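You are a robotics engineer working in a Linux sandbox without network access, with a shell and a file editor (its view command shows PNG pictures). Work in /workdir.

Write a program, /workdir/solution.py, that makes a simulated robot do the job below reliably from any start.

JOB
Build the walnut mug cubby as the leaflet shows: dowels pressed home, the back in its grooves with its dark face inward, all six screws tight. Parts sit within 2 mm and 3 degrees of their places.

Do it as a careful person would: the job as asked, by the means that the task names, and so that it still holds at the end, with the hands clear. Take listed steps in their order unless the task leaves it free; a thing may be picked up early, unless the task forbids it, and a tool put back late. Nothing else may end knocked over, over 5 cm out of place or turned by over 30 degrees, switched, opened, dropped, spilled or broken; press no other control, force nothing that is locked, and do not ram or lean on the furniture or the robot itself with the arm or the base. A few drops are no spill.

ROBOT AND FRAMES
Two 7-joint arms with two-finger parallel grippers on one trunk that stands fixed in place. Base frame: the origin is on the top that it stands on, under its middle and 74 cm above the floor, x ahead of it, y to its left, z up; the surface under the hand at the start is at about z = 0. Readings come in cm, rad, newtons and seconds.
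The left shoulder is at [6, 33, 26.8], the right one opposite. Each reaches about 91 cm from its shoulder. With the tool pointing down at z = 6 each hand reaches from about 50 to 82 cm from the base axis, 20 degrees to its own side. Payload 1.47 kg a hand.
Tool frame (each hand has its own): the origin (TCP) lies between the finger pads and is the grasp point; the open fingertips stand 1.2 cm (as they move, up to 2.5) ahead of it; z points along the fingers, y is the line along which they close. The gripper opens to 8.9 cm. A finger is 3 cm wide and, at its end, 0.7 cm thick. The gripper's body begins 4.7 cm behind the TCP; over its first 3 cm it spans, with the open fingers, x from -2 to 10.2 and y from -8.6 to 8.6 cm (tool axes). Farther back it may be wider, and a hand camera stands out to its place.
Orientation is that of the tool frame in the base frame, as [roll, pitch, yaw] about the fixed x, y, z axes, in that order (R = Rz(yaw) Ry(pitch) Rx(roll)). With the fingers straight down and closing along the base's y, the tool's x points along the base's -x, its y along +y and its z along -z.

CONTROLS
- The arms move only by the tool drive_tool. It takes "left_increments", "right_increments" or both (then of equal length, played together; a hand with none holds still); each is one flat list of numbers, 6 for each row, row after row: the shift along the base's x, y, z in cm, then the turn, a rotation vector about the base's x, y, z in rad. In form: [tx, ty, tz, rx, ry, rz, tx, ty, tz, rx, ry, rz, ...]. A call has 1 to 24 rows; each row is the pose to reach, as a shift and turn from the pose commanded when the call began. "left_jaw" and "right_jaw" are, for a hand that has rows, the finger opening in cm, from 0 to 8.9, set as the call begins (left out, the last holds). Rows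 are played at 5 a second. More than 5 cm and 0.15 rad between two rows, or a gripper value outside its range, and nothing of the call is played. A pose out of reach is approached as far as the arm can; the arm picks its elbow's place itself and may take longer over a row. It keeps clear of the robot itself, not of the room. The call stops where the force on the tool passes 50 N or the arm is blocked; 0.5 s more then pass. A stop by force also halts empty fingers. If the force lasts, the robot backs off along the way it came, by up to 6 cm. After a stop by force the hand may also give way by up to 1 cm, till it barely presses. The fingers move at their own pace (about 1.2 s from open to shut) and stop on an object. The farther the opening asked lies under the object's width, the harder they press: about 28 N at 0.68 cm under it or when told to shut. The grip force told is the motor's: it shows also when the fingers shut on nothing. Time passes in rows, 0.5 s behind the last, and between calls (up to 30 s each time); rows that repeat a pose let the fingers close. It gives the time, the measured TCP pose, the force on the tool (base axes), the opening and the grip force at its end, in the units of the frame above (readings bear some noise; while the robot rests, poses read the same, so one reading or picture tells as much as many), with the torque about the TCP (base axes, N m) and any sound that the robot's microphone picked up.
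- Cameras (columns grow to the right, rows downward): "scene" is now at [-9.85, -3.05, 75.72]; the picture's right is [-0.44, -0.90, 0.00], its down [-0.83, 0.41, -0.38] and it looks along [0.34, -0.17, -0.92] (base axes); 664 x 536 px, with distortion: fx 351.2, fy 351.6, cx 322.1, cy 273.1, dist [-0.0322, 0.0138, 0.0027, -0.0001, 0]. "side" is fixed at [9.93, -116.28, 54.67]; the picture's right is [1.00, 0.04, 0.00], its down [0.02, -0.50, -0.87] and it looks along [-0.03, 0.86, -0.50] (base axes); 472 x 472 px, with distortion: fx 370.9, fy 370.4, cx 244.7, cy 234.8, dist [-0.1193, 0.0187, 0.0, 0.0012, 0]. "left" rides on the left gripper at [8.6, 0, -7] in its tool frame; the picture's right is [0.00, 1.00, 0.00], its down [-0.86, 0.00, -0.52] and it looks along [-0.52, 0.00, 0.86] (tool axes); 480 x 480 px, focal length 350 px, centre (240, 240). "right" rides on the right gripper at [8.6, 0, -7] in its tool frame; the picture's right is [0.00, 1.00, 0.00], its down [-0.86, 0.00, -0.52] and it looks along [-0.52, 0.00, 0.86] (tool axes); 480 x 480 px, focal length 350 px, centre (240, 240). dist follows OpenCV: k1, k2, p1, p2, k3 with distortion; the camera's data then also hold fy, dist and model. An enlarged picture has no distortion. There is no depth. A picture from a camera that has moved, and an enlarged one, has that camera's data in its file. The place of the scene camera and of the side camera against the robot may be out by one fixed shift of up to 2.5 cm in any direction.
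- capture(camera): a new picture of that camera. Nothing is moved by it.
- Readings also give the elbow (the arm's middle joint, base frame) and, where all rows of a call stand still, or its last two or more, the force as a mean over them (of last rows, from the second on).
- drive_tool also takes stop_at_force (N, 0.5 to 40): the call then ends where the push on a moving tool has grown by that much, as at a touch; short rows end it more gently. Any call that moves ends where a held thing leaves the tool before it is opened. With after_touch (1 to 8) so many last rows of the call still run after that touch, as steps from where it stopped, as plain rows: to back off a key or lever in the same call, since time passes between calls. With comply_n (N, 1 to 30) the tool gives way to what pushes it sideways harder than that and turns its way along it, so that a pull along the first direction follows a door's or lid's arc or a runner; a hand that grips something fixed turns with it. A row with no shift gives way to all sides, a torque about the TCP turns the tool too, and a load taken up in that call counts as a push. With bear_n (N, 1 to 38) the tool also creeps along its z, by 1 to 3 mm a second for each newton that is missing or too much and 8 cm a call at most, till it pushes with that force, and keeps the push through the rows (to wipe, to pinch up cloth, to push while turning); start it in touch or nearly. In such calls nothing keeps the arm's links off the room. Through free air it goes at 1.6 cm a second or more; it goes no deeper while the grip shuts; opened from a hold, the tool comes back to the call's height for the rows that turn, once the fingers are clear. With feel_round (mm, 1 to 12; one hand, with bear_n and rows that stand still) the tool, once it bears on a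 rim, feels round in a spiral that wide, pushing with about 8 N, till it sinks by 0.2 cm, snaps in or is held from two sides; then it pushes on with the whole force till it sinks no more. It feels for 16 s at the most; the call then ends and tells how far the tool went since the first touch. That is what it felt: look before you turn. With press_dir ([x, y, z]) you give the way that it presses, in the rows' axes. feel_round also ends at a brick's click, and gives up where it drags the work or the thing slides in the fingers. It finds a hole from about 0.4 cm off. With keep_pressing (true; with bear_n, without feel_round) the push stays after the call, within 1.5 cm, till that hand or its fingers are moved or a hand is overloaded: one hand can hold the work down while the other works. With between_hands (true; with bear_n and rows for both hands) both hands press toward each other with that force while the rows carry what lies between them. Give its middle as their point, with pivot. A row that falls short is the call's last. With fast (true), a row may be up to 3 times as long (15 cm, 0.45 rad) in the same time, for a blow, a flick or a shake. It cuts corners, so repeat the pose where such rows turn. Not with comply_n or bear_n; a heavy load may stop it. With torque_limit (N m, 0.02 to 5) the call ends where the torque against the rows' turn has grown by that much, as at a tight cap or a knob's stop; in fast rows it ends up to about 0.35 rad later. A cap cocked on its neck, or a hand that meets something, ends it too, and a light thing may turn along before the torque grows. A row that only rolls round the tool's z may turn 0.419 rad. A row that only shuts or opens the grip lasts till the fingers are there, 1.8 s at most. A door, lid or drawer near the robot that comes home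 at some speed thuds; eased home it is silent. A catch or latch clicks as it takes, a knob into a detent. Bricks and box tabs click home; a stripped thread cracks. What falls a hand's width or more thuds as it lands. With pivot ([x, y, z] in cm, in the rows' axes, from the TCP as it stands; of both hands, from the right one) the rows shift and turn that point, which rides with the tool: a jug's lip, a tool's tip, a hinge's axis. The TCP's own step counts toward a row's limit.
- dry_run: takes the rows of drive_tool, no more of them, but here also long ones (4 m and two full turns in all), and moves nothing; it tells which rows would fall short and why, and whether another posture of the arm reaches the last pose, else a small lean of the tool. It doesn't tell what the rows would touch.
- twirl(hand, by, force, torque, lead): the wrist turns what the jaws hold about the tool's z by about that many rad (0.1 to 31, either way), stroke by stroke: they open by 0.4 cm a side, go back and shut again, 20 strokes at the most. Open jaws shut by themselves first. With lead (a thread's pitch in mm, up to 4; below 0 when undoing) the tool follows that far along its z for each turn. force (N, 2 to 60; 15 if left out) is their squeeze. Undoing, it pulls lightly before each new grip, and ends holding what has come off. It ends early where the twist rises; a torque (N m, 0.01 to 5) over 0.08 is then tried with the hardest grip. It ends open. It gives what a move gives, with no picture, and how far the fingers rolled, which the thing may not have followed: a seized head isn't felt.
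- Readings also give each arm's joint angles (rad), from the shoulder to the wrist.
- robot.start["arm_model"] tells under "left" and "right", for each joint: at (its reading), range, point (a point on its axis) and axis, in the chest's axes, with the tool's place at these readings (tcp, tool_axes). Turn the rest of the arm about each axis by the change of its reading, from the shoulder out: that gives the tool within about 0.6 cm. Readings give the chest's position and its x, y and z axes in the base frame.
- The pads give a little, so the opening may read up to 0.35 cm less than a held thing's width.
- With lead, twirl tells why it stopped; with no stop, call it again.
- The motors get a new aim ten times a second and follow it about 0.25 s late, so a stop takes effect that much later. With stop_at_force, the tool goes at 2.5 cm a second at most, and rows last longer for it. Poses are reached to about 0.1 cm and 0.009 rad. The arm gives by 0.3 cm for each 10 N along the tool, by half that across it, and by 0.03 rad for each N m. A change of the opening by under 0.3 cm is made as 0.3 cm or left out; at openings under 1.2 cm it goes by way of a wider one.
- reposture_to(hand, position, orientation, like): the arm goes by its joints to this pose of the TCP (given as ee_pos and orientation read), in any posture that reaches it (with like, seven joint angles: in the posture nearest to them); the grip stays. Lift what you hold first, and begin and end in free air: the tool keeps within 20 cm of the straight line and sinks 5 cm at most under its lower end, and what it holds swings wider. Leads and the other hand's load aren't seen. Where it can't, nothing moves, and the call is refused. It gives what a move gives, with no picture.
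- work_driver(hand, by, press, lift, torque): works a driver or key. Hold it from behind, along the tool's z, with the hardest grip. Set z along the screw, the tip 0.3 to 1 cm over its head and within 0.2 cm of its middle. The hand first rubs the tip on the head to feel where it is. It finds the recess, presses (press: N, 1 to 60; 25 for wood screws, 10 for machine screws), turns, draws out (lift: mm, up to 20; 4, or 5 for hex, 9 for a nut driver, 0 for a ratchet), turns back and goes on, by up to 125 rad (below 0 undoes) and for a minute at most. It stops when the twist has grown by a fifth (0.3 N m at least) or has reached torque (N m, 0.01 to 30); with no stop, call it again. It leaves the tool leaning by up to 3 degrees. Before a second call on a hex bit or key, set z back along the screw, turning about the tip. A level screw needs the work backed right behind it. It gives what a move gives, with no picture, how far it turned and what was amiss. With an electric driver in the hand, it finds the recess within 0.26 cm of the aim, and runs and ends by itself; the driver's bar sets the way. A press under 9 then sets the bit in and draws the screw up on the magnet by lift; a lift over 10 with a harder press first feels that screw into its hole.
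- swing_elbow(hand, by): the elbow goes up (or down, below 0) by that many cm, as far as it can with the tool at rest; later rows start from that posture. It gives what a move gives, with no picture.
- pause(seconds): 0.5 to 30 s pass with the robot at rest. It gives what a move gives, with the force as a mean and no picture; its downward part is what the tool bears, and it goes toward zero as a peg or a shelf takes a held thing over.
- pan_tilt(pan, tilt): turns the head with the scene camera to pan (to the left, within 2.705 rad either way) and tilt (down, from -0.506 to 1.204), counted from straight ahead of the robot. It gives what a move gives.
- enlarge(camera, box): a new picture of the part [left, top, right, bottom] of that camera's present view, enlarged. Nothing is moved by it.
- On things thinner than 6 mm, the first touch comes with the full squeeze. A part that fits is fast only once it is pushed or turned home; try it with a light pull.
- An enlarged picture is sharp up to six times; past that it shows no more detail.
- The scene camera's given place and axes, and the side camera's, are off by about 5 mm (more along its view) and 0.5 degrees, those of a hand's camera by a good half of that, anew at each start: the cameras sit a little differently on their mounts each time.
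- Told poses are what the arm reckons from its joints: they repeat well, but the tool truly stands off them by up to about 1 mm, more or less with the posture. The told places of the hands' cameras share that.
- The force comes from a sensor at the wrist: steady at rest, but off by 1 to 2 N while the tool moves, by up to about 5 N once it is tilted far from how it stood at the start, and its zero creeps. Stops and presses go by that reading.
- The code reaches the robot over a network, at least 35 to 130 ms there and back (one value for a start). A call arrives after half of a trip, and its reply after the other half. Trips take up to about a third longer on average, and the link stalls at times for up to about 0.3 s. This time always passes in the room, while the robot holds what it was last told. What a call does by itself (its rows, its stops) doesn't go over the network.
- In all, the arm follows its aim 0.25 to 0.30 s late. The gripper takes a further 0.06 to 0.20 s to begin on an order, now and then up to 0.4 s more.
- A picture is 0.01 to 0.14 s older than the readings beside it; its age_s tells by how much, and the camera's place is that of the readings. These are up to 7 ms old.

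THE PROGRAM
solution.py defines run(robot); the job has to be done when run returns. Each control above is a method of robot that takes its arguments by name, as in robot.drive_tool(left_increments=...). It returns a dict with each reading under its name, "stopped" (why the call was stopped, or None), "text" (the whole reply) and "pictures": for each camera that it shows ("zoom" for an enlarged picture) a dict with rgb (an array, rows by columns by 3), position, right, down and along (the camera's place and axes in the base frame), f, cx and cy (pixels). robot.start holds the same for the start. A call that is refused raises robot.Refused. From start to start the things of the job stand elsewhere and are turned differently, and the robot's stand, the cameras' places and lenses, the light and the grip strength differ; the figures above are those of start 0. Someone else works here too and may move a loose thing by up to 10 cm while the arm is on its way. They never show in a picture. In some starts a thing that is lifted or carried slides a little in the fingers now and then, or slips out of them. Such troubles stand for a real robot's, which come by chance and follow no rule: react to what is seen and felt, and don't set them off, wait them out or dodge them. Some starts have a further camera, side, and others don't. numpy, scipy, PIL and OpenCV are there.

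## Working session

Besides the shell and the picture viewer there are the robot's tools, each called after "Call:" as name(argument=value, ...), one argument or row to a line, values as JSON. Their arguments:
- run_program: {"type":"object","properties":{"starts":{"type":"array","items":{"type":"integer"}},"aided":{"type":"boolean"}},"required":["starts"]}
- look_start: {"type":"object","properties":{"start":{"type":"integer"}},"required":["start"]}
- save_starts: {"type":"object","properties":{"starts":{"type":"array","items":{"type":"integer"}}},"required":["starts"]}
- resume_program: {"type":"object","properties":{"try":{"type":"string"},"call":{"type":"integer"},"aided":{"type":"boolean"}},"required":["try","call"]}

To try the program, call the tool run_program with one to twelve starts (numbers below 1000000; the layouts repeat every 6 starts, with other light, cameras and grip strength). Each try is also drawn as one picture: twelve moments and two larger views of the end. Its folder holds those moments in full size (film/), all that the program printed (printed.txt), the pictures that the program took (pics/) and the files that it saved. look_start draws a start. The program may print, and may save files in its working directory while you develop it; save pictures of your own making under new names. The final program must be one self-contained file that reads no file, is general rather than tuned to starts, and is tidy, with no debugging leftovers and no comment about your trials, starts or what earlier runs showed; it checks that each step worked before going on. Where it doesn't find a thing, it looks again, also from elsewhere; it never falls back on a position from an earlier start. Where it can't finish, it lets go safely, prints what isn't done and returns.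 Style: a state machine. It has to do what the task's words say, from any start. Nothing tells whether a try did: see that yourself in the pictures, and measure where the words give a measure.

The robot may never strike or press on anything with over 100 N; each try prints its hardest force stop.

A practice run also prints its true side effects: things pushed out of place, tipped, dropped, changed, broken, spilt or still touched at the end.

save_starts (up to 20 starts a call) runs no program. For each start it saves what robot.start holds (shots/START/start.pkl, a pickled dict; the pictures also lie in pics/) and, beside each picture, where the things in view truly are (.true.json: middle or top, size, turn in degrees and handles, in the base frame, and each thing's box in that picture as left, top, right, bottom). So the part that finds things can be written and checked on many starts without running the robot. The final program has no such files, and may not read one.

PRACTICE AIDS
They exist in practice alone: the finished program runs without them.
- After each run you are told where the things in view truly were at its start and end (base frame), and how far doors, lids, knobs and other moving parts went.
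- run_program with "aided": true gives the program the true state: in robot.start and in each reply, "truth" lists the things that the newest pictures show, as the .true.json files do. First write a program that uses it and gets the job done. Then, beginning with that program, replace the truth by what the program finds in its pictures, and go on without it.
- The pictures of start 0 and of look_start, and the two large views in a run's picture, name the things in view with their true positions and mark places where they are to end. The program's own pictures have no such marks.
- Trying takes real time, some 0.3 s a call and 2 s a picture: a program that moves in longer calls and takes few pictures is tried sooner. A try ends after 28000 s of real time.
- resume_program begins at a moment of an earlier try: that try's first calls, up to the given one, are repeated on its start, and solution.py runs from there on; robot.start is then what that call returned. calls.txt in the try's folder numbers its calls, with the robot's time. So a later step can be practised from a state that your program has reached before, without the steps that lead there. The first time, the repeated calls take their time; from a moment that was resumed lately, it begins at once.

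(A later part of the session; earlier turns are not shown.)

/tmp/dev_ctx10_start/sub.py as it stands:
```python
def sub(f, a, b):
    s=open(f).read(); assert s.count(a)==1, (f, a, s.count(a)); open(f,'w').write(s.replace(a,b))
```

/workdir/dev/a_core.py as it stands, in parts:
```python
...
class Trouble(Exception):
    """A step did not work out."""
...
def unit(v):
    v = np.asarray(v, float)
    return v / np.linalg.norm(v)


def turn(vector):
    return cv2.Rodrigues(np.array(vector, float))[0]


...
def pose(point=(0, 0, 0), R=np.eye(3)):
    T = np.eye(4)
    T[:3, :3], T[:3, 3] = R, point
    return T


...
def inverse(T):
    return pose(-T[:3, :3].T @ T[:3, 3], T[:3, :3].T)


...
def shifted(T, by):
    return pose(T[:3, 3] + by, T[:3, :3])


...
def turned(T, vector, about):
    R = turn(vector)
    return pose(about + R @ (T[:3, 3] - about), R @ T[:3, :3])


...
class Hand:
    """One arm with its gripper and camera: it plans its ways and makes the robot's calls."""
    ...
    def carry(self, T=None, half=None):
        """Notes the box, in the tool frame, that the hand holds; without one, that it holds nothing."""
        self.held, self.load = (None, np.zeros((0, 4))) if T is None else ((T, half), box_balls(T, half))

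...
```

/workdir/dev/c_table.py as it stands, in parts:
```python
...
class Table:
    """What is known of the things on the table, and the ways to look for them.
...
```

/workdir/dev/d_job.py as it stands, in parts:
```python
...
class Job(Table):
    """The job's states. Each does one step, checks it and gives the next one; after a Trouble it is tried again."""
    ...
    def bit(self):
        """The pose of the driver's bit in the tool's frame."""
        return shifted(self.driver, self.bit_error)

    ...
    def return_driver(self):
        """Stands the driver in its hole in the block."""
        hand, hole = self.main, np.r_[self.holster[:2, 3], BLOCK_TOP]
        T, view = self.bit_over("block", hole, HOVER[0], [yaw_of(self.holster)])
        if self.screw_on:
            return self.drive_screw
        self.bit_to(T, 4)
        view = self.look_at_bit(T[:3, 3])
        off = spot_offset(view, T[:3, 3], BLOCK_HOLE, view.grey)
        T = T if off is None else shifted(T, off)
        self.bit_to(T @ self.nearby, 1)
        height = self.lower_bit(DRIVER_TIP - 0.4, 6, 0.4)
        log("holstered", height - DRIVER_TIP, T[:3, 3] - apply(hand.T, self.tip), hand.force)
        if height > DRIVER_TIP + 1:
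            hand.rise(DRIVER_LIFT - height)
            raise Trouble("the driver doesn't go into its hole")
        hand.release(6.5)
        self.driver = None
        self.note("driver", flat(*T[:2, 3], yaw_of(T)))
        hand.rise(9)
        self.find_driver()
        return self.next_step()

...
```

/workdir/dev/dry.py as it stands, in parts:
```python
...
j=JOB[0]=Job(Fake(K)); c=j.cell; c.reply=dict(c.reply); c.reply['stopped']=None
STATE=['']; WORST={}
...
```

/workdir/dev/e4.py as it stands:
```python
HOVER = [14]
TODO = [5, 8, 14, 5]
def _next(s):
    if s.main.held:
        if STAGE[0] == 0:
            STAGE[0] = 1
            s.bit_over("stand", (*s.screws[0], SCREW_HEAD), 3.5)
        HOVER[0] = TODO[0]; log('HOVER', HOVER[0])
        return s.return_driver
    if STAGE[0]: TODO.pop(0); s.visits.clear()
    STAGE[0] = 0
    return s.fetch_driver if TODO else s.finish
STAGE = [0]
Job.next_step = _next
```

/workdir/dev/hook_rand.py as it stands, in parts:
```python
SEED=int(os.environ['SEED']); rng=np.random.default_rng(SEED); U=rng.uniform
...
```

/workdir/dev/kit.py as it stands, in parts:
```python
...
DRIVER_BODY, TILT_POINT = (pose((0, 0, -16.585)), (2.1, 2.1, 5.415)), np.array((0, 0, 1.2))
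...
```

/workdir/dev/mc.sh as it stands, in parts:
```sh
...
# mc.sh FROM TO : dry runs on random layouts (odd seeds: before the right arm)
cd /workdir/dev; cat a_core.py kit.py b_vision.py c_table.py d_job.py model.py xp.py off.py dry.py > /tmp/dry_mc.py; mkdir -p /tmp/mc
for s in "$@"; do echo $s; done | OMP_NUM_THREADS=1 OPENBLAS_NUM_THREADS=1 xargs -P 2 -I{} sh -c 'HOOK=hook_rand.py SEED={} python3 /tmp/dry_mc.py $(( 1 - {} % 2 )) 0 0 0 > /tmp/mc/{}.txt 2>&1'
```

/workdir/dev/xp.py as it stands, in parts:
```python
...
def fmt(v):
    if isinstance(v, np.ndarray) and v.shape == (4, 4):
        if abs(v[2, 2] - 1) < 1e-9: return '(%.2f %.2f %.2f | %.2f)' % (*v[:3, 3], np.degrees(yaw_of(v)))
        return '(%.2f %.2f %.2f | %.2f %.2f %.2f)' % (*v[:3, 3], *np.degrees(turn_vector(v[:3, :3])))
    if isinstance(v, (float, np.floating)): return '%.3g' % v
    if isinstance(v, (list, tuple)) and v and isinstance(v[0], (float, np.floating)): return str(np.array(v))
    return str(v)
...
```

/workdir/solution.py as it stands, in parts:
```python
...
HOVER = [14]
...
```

Call:
run_program(
  starts=[134,132,129,131],
)

```text
start 134: the program ran to its end; ended at 523 s after 386 calls; force stops 0; side effects: none; picture: runs/083_start134/film.png
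truly, at the start (base frame, cm): cubby bottom middle [24.1, 23.8, 0.8], turned -78.0 degrees; cubby side middle [19.7, 73.4, 8.3], turned 7.0 degrees; cubby side middle [21.0, 62.5, 8.3], turned 7.0 degrees; cubby divider middle [20.3, 67.9, 7.7], turned 7.0 degrees; cubby back middle [21.6, 57.3, 10.5], turned 7.0 degrees; cubby top middle [19.0, 79.4, 8.3], turned 7.0 degrees; wooden dowel middle [4.7, -10.1, 3.0], turned -53.0 degrees; wooden dowel middle [6.5, -12.5, 3.0], turned -53.0 degrees; wooden dowel middle [11.9, -19.7, 3.0], turned -53.0 degrees; wooden dowel middle [13.7, -22.1, 3.0], turned -53.0 degrees; wooden dowel middle [10.7, -13.1, 3.0], turned -53.0 degrees; wooden dowel middle [12.5, -15.5, 3.0], turned -53.0 degrees; cross screwdriver middle [31.0, -10.9, 10.1], turned -90.0 degrees; electric cross screwdriver middle [30.9, -19.3, 15.9], turned -90.0 degrees; leaflet middle [51.7, 23.5, 13.3], turned -81.0 degrees; way bar (green end pushed in: it drives in; red: o middle [30.4, -19.3, 10.8], slid to 0.5 (shut -0.5, open 0.5)
truly, at the end (base frame, cm): cubby bottom middle [29.2, 24.1, 0.8], turned -84.0 degrees; cubby side middle [19.7, 73.4, 8.3], turned 7.0 degrees; cubby side middle [21.0, 62.5, 8.3], turned 7.0 degrees; cubby divider middle [20.3, 67.9, 7.7], turned 7.0 degrees; cubby back middle [21.6, 57.3, 10.5], turned 7.0 degrees; cubby top middle [19.0, 79.4, 8.3], turned 7.0 degrees; wooden dowel middle [4.7, -10.1, 3.0], turned -53.0 degrees; wooden dowel middle [6.5, -12.5, 3.0], turned -53.0 degrees; wooden dowel middle [11.9, -19.7, 3.0], turned -53.0 degrees; wooden dowel middle [13.7, -22.1, 3.0], turned -53.0 degrees; wooden dowel middle [10.7, -13.1, 3.0], turned -53.0 degrees; wooden dowel middle [12.5, -15.5, 3.0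], turned -53.0 degrees; leaflet middle [51.7, 23.5, 13.3], turned -81.0 degrees
truly, parts that move: way bar (green end pushed in: it drives in; red: o slides from -5 (shut) to 5 (open) mm: 5 at the start, 5 to 5 on the way, 5 at the end; electric cross screwdriver shaft turns from 0 (shut) to 360 (open) degrees: 0 at the start, -42.7 to 0 on the way, -42.7 at the end
The cubby is built.

start 132: the program ran to its end; ended at 497 s after 366 calls; force stops 0; side effects: none; picture: runs/083_start132/film.png
truly, at the start (base frame, cm): cubby bottom middle [20.5, -34.8, 0.8], turned -89.0 degrees; cubby side middle [26.2, 17.7, 8.3], turned 8.0 degrees; cubby side middle [27.8, 6.8, 8.3], turned 8.0 degrees; cubby divider middle [27.0, 12.2, 7.7], turned 8.0 degrees; cubby back middle [28.6, 1.6, 10.5], turned 8.0 degrees; cubby top middle [25.4, 23.6, 8.3], turned 8.0 degrees; wooden dowel middle [8.0, -61.6, 3.0], turned -119.0 degrees; wooden dowel middle [6.5, -64.2, 3.0], turned -119.0 degrees; wood screw middle [5.1, -66.9, 2.3], turned -119.0 degrees; wood screw middle [3.6, -69.5, 2.3], turned -119.0 degrees; wooden dowel middle [2.1, -72.1, 3.0], turned -119.0 degrees; wooden dowel middle [0.6, -74.7, 3.0], turned -119.0 degrees; wood screw middle [10.6, -63.1, 2.3], turned -119.0 degrees; wood screw middle [9.2, -65.7, 2.3], turned -119.0 degrees; wooden dowel middle [7.7, -68.3, 3.0], turned -119.0 degrees; wooden dowel middle [6.2, -70.9, 3.0], turned -119.0 degrees
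truly, at the end (base frame, cm): cubby bottom middle [27.5, -23.2, 0.8], turned -92.0 degrees; cubby side middle [26.2, 17.7, 8.3], turned 8.0 degrees; cubby side middle [27.8, 6.8, 8.3], turned 8.0 degrees; cubby divider middle [27.0, 12.2, 7.7], turned 8.0 degrees; cubby back middle [28.6, 1.6, 10.5], turned 8.0 degrees; cubby top middle [25.4, 23.6, 8.3], turned 8.0 degrees; wooden dowel middle [8.0, -61.6, 3.0], turned -119.0 degrees; wooden dowel middle [6.5, -64.2, 3.0], turned -119.0 degrees; wood screw middle [5.1, -66.9, 2.3], turned -119.0 degrees; wood screw middle [3.6, -69.5, 2.3], turned -119.0 degrees; wooden dowel middle [2.1, -72.1, 3.0], turned -119.0 degrees; wooden dowel middle [0.6, -74.7, 3.0], turned -119.0 degrees; wood screw middle [9.2, -65.7, 2.3], turned -119.0 degrees; wooden dowel middle [7.7, -68.3, 3.0], turned -119.0 degrees; wooden dowel middle [6.2, -70.9, 3.0], turned -119.0 degrees; wood screw middle [4.8, -73.6, 2.3], turned -119.0 degrees
The cubby is built.

start 129: the program ran to its end; ended at 459 s after 360 calls; force stops 0; side effects: none; picture: runs/083_start129/film.png
truly, at the start (base frame, cm): cubby bottom middle [21.6, 31.3, 0.8], turned -94.0 degrees; cubby side middle [27.6, 71.5, 8.3], turned 9.0 degrees; cubby side middle [29.3, 60.6, 8.3], turned 9.0 degrees; cubby divider middle [28.5, 66.0, 7.7], turned 9.0 degrees; cubby back middle [30.2, 55.4, 10.5], turned 9.0 degrees; cubby top middle [26.7, 77.4, 8.3], turned 9.0 degrees; cross screwdriver middle [31.0, -5.9, 10.1], turned -90.0 degrees; electric cross screwdriver middle [30.9, -14.3, 15.9], turned -90.0 degrees; way bar (green end pushed in: it drives in; red: o middle [30.4, -14.3, 10.8], slid to 0.5 (shut -0.5, open 0.5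); leaflet middle [48.5, 24.2, 13.3], turned -81.0 degrees; tool block middle [31.0, -10.0, 3.5], turned -90.0 degrees; board holder middle [28.4, 66.5, 2.0], turned -81.0 degrees
truly, at the end (base frame, cm): cubby bottom middle [27.6, 23.3, 0.8], turned -88.0 degrees; cubby side middle [27.6, 71.5, 8.3], turned 9.0 degrees; cubby side middle [29.3, 60.6, 8.3], turned 9.0 degrees; cubby divider middle [28.5, 66.0, 7.7], turned 9.0 degrees; cubby back middle [30.2, 55.4, 10.5], turned 9.0 degrees; cubby top middle [26.7, 77.4, 8.3], turned 9.0 degrees; wooden dowel middle [7.8, 6.5, 3.0], turned -67.0 degrees; wooden dowel middle [9.0, 3.8, 3.0], turned -67.0 degrees; wood screw middle [10.2, 1.0, 2.3], turned -67.0 degrees; wood screw middle [11.4, -1.7, 2.3], turned -67.0 degrees; wood screw middle [10.6, 7.7, 2.3], turned -67.0 degrees; wood screw middle [11.8, 4.9, 2.3], turned -67.0 degrees; wooden dowel middle [12.9, 2.2, 3.0], turned -67.0 degrees; wooden dowel middle [14.1, -0.6, 3.0], turned -67.0 degrees; wood screw middle [15.3, -3.3, 2.3], turned -67.0 degrees; leaflet middle [48.5, 24.2, 13.3], turned -81.0 degrees
truly, parts that move: way bar (green end pushed in: it drives in; red: o slides from -5 (shut) to 5 (open) mm: 5 at the start, 5 to 5 on the way, 5 at the end; electric cross screwdriver shaft turns from 0 (shut) to 360 (open) degrees: 0.1 at the start, -58.6 to 0.1 on the way, -58.6 at the end
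The cubby is built.

start 131: the program ran to its end; ended at 403 s after 315 calls; force stops 0; side effects: none; picture: runs/083_start131/film.png
truly, at the start (base frame, cm): cubby bottom middle [21.4, 25.7, 0.8], turned -96.0 degrees; cubby side middle [24.2, 73.5, 8.3], turned 17.0 degrees; cubby side middle [27.4, 63.0, 8.3], turned 17.0 degrees; cubby divider middle [25.8, 68.2, 7.7], turned 17.0 degrees; cubby back middle [28.9, 57.9, 10.5], turned 17.0 degrees; cubby top middle [22.5, 79.3, 8.3], turned 17.0 degrees; wooden dowel middle [11.6, -2.9, 3.0], turned -82.0 degrees; wooden dowel middle [12.0, -5.9, 3.0], turned -82.0 degrees; wooden dowel middle [13.3, -14.8, 3.0], turned -82.0 degrees; wooden dowel middle [13.8, -17.8, 3.0], turned -82.0 degrees; wooden dowel middle [15.4, -8.4, 3.0], turned -82.0 degrees; wooden dowel middle [15.9, -11.4, 3.0], turned -82.0 degrees; cross screwdriver middle [31.0, -5.9, 10.1], turned -90.0 degrees; electric cross screwdriver middle [30.9, -14.3, 15.9], turned -90.0 degrees; board holder middle [25.6, 68.7, 2.0], turned -73.0 degrees; way bar (green end pushed in: it drives in; red: o middle [30.4, -14.3, 10.8], slid to 0.5 (shut -0.5, open 0.5)
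truly, at the end (base frame, cm): cubby bottom middle [28.2, 23.6, 0.8], turned -88.0 degrees; cubby side middle [24.2, 73.5, 8.3], turned 17.0 degrees; cubby side middle [27.4, 63.0, 8.3], turned 17.0 degrees; cubby divider middle [25.8, 68.2, 7.7], turned 17.0 degrees; cubby back middle [28.9, 57.9, 10.5], turned 17.0 degrees; cubby top middle [22.5, 79.3, 8.3], turned 17.0 degrees; wooden dowel middle [11.6, -2.9, 3.0], turned -82.0 degrees; wooden dowel middle [12.0, -5.9, 3.0], turned -82.0 degrees; wooden dowel middle [13.3, -14.8, 3.0], turned -82.0 degrees; wooden dowel middle [13.8, -17.8, 3.0], turned -82.0 degrees; wood screw middle [14.6, -2.5, 2.3], turned -82.0 degrees; wooden dowel middle [15.4, -8.4, 3.0], turned -82.0 degrees; wooden dowel middle [15.9, -11.4, 3.0], turned -82.0 degrees
truly, parts that move: way bar (green end pushed in: it drives in; red: o slides from -5 (shut) to 5 (open) mm: 5 at the start, 5 to 5 on the way, 5 at the end; electric cross screwdriver shaft turns from 0 (shut) to 360 (open) degrees: -0 at the start, -59.2 to -0 on the way, -59.2 at the end
The cubby is built.
```

```bash
cd /workdir/runs; for s in 134 132 129 131; do echo == $s; grep -h "HOVER\|track block\|holstered\|TROUBLE\|spot\|search block" 083_start$s/log.txt | cut -c1-150 | sed 's/^\[[0-9 ]*\] //' | tail -n +2; done
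```

```text
== 134
track block [-0.556  0.251 -1.166] share 0.883 [0.883] doubt [0.026 0.025 0.004]
HOVER 5
track block [ 0.04  -0.073  0.037] share 0.911 [0.911] doubt [0.014 0.016 0.002]
spot [0.149 0.132] 0.812 16
holstered 0.000162 [0.084 0.011 6.4  ] [ 0.6 -0.5 -2.7]
track block [-0.038  0.066 -0.098] share 1 [1.] doubt [0.025 0.036 0.004]
HOVER 8
track block [ 0.032 -0.068  0.194] share 0.911 [0.911] doubt [0.015 0.018 0.003]
spot [0.116 0.105] 0.938 16
holstered 7.19e-05 [0.111 0.04  6.4  ] [ 0.8 -0.4 -2.7]
track block [-0.025  0.076 -0.11 ] share 1 [1.] doubt [0.027 0.036 0.004]
HOVER 14
track block [ 0.042 -0.064  0.021] share 0.924 [0.918] doubt [0.016 0.02  0.003]
spot [0.172 0.112] 0.812 16
holstered -5.25e-05 [0.165 0.073 6.4  ] [ 0.3 -0.1 -2.8]
track block [-0.035  0.053 -0.116] share 1 [1.] doubt [0.027 0.037 0.004]
HOVER 5
track block [-0.012 -0.032  0.173] share 0.911 [0.911] doubt [0.014 0.017 0.002]
spot [0.168 0.115] 0.812 16
holstered -0.00997 [0.179 0.097 6.41 ] [ 0.5 -0.2 -2.4]
== 132
track block [-0.131  0.829  0.203] share 1 [1.] doubt [0.026 0.037 0.003]
HOVER 5
track block [ 0.035  0.001 -0.068] share 0.886 [0.886] doubt [0.013 0.016 0.002]
spot [0.14  0.069] 0.938 16
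holstered 0.0395 [ 0.088 -0.019  6.36 ] [-0.3 -0.2 -2.2]
track block [ 0.006 -0.021 -0.14 ] share 1 [1.] doubt [0.024 0.035 0.004]
HOVER 8
track block [0.004 0.032 0.096] share 0.899 [0.899] doubt [0.014 0.017 0.002]
spot [0.088 0.061] 0.938 16
holstered 4.68e-05 [-0.001  0.013  6.4  ] [ 0.3  0.1 -2.3]
track block [-0.031  0.013 -0.012] share 1 [1.] doubt [0.023 0.036 0.004]
HOVER 14
track block [-0.002  0.003  0.062] share 0.924 [0.924] doubt [0.015 0.02  0.002]
spot [0.136 0.052] 0.938 16
holstered 0.0404 [-0.015 -0.004  6.36 ] [ 0.2 -0.4 -2.1]
track block [ 0.022  0.054 -0.004] share 1 [1.] doubt [0.024 0.034 0.004]
HOVER 5
track block [-0.029 -0.069 -0.074] share 0.886 [0.886] doubt [0.013 0.016 0.002]
spot [0.142 0.066] 0.938 16
holstered 0.00986 [ 0.021 -0.007  6.39 ] [-0.1 -0.2 -2.2]
== 129
track block [ 0.096  0.169 -0.057] share 0.976 [0.976] doubt [0.019 0.028 0.003]
HOVER 5
track block [ 0.001 -0.019 -0.081] share 0.918 [0.911] doubt [0.012 0.017 0.002]
spot [0.242 0.097] 0.812 16
holstered 0.0104 [-0.043 -0.066  6.39 ] [-0.2  0.  -2.5]
track block [0.011 0.044 0.1  ] share 1 [1.] doubt [0.019 0.037 0.003]
HOVER 8
track block [ 0.016 -0.046 -0.   ] share 0.899 [0.892] doubt [0.014 0.018 0.002]
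spot [0.189 0.111] 0.812 16
holstered 0.00964 [0.034 0.07  6.39 ] [-0.3 -0.1 -2.2]
track block [ 0.009  0.044 -0.011] share 1 [1.] doubt [0.02  0.036 0.003]
HOVER 14
track block [ 0.003 -0.038  0.058] share 0.924 [0.918] doubt [0.015 0.02  0.003]
spot [0.182 0.11 ] 0.812 16
holstered 0.0201 [ 0.    -0.084  6.38 ] [-0.4 -0.4 -2.4]
track block [-0.036  0.06   0.01 ] share 1 [1.] doubt [0.021 0.036 0.003]
HOVER 5
track block [ 0.05  -0.031  0.004] share 0.918 [0.918] doubt [0.013 0.017 0.002]
spot [0.169 0.062] 0.812 16
holstered 0.0115 [-0.013  0.008  6.388] [ 0.1 -0.8 -2.5]
== 131
track block [-0.175  0.111  0.001] share 1 [1.] doubt [0.021 0.036 0.003]
HOVER 5
track block [ 0.011 -0.036 -0.097] share 0.886 [0.886] doubt [0.013 0.016 0.002]
spot [0.185 0.1  ] 0.812 16
holstered -0.00952 [-0.034  0.028  6.41 ] [ 0.   0.1 -1.8]
track block [-0.04   0.086  0.04 ] share 1 [1.] doubt [0.02  0.035 0.003]
HOVER 8
track block [ 0.012 -0.021 -0.04 ] share 0.911 [0.911] doubt [0.014 0.017 0.002]
spot [0.19  0.053] 0.812 16
holstered 0.0102 [-0.022  0.053  6.39 ] [ 0.3 -0.3 -1.7]
track block [-0.017  0.022 -0.005] share 1 [1.] doubt [0.02  0.035 0.003]
HOVER 14
track block [ 0.052 -0.056  0.008] share 0.943 [0.943] doubt [0.015 0.02  0.003]
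spot [0.131 0.105] 0.875 16
holstered 0.000275 [-0.023  0.117  6.4  ] [ 0.4 -0.2 -1.4]
track block [-0.056  0.032 -0.095] share 1 [1.] doubt [0.022 0.036 0.004]
HOVER 5
track block [ 0.057 -0.02   0.078] share 0.892 [0.886] doubt [0.013 0.016 0.002]
spot [0.149 0.082] 0.812 16
holstered 0.0193 [-0.027  0.003  6.381] [ 0.2 -0.3 -1.6]
```

```bash
cd /workdir/dev; cat > /tmp/ed.py <<'EOF'
from sub import sub
sub('d_job.py', 'hole, HOVER[0], [yaw', 'hole, 6, [yaw')
EOF
./ed.sh; cp old/final_b.py /workdir/solution.py
cat > hook_fault.py <<'EOF'
# random slides and failed steps in the kinematic dry run
FS=int(os.environ['SEED']); frng=np.random.default_rng(1000+FS); FU=frng.uniform; P=lambda p: frng.random()<p
if os.environ.get('RAND'): exec(open('hook_rand.py').read())
def say(*a): print('   INJ',STATE[0],j.part,*[fmt(v) for v in a])
SLID={}
def slide(h,most):
    key=(h.name,j.part,STATE[0][:3]=='set')
    if SLID.get(key): return 0
    SLID[key]=1
    T,half=h.held; down=-h.T[2,:3]*(1,0,1)
    by=FU(0.3,most)*(unit(down) if np.linalg.norm(down)>.5 and P(.7) else Z); tw=FU(-.12,.12)*P(.5)
    h.carry(pose(by,turn(tw*Y))@T,half); say('slide',h.name,by,tw); return np.linalg.norm(by)
def mh(s,h,views):
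    if P(.06): say('unseen'); raise Trouble('INJ board not seen')
    if P(.25) and slide(h,3.6)>3: raise Trouble('INJ shifted')
Table.measure_held=mh
def mo(s,h,spread,reach,*a):
    if reach>2.5 and P(.5): slide(h,3.0)
    if P(.03): say('unseen'); raise Trouble('INJ not seen over')
    return inverse(s.place['cubby'])@h.T@h.held[0]
Table.measure_over=mo
def driver_pose(v,w,bit,shift,tilt):
    if P(.02): say('no driver'); return None
    if tilt>.01 and P(.12) and bit[2,3]<21:
        by=FU(.2,2.0); t=FU(-.05,.05); say('driver slide',by,t)
        return turned(shifted(bit,by*Z),(0,t,0),TILT_POINT)
    return bit
_tr=Table.track
def tr(s,thing,view,*a):
    if STATE[0] not in('square_up','calibrate') and P(.05): say('no track',thing); return False
    return _tr(s,thing,view,*a)
Table.track=tr
Table.search=(lambda old: lambda s,thing,views,near=None,within=0: True if STATE[0]!='survey' else old(s,thing,views))(Table.search)
_gr=Hand.grasp
def gr(s,w):
    if P(.08): say('no grasp'); return False
    return _gr(s,w)
Hand.grasp=gr
_ph=Job.press_home
def ph(s,*a,**k):
    _ph(s,*a,**k)
    if P(.15): say('not home'); return False
    return True
Job.press_home=ph
def screw_head(*a):
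    if P(.08): say('no head'); return None
    return np.zeros(3)
def head_height(*a):
    if P(.1): say('high head'); return .9
    return 0
EOF
cat > fi.sh <<'EOF'
#!/bin/bash
# fi.sh SEEDS : dry runs with injected faults; layout = seed % 6 (RAND=1: random layouts)
cd /workdir/dev; cat a_core.py kit.py b_vision.py c_table.py d_job.py model.py xp.py off.py dry.py > /tmp/dry_fi.py; mkdir -p /tmp/mc
for s in "$@"; do echo $s; done | OMP_NUM_THREADS=1 OPENBLAS_NUM_THREADS=1 xargs -P ${PAR:-2} -I{} sh -c 'L=$(( {} % 6 )); [ -n "$RAND" ] && L=$(( 1 - {} % 2 )); HOOK=hook_fault.py SEED={} python3 /tmp/dry_fi.py $L 0 0 0 > /tmp/mc/{}.txt 2>&1'
EOF
cat > fis.sh <<'EOF'
#!/bin/bash
for s in "$@"; do f=/tmp/mc/$s.txt; [ -f $f ] || continue; echo "$s inj $(grep -c 'INJ [a-z_]* ' $f) $(grep -h 'built\|Not done\|Error' $f | cut -c1-70) | $(grep -h '^layout [0-9]' $f | sed 's/.*cpu//; s/np.float64//g' | cut -c1-110) | $(grep -h 'TROUBLE\|!!' $f | grep -v "INJ\|t get the\|isn't home\|isn't seen" | sed 's/.*TROUBLE//' | uniq -c | sed 's/  */ /g' | cut -c1-80 | tr '\n' ';')"; done
EOF
chmod +x fi.sh fis.sh; ./fi.sh 200 201 202 203 204 205; ./fis.sh 200 201 202 203 204 205
```

```text
200 inj 18 The cubby is built. |  121 {'fetch_screw': ((0.8), 'left')} | 
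201 inj 11 The cubby is built. |  122 {'true_top': ((0.7), 'left')} | 
202 inj 20 The cubby is built. |  124 {} | 
203 inj 26 The cubby is built. |  130 {} | 
204 inj 23 The cubby is built. |  143 {} | 
205 inj 25 The cubby is built. |  141 {} | 
```

```bash
cd /workdir/dev; python3 strip.py /workdir/solution.py -v; cp /workdir/solution.py old/final_c.py; (PAR=1 nice -n 19 ./fi.sh 206 207 208 209 210 211 212 213; PAR=1 RAND=1 nice -n 19 ./fi.sh 300 301 302 303 304 305 306 307 308 309) > /dev/null 2>&1 &
sleep 1; echo started
```

```text
2076 lines; 0 over 120
started
```

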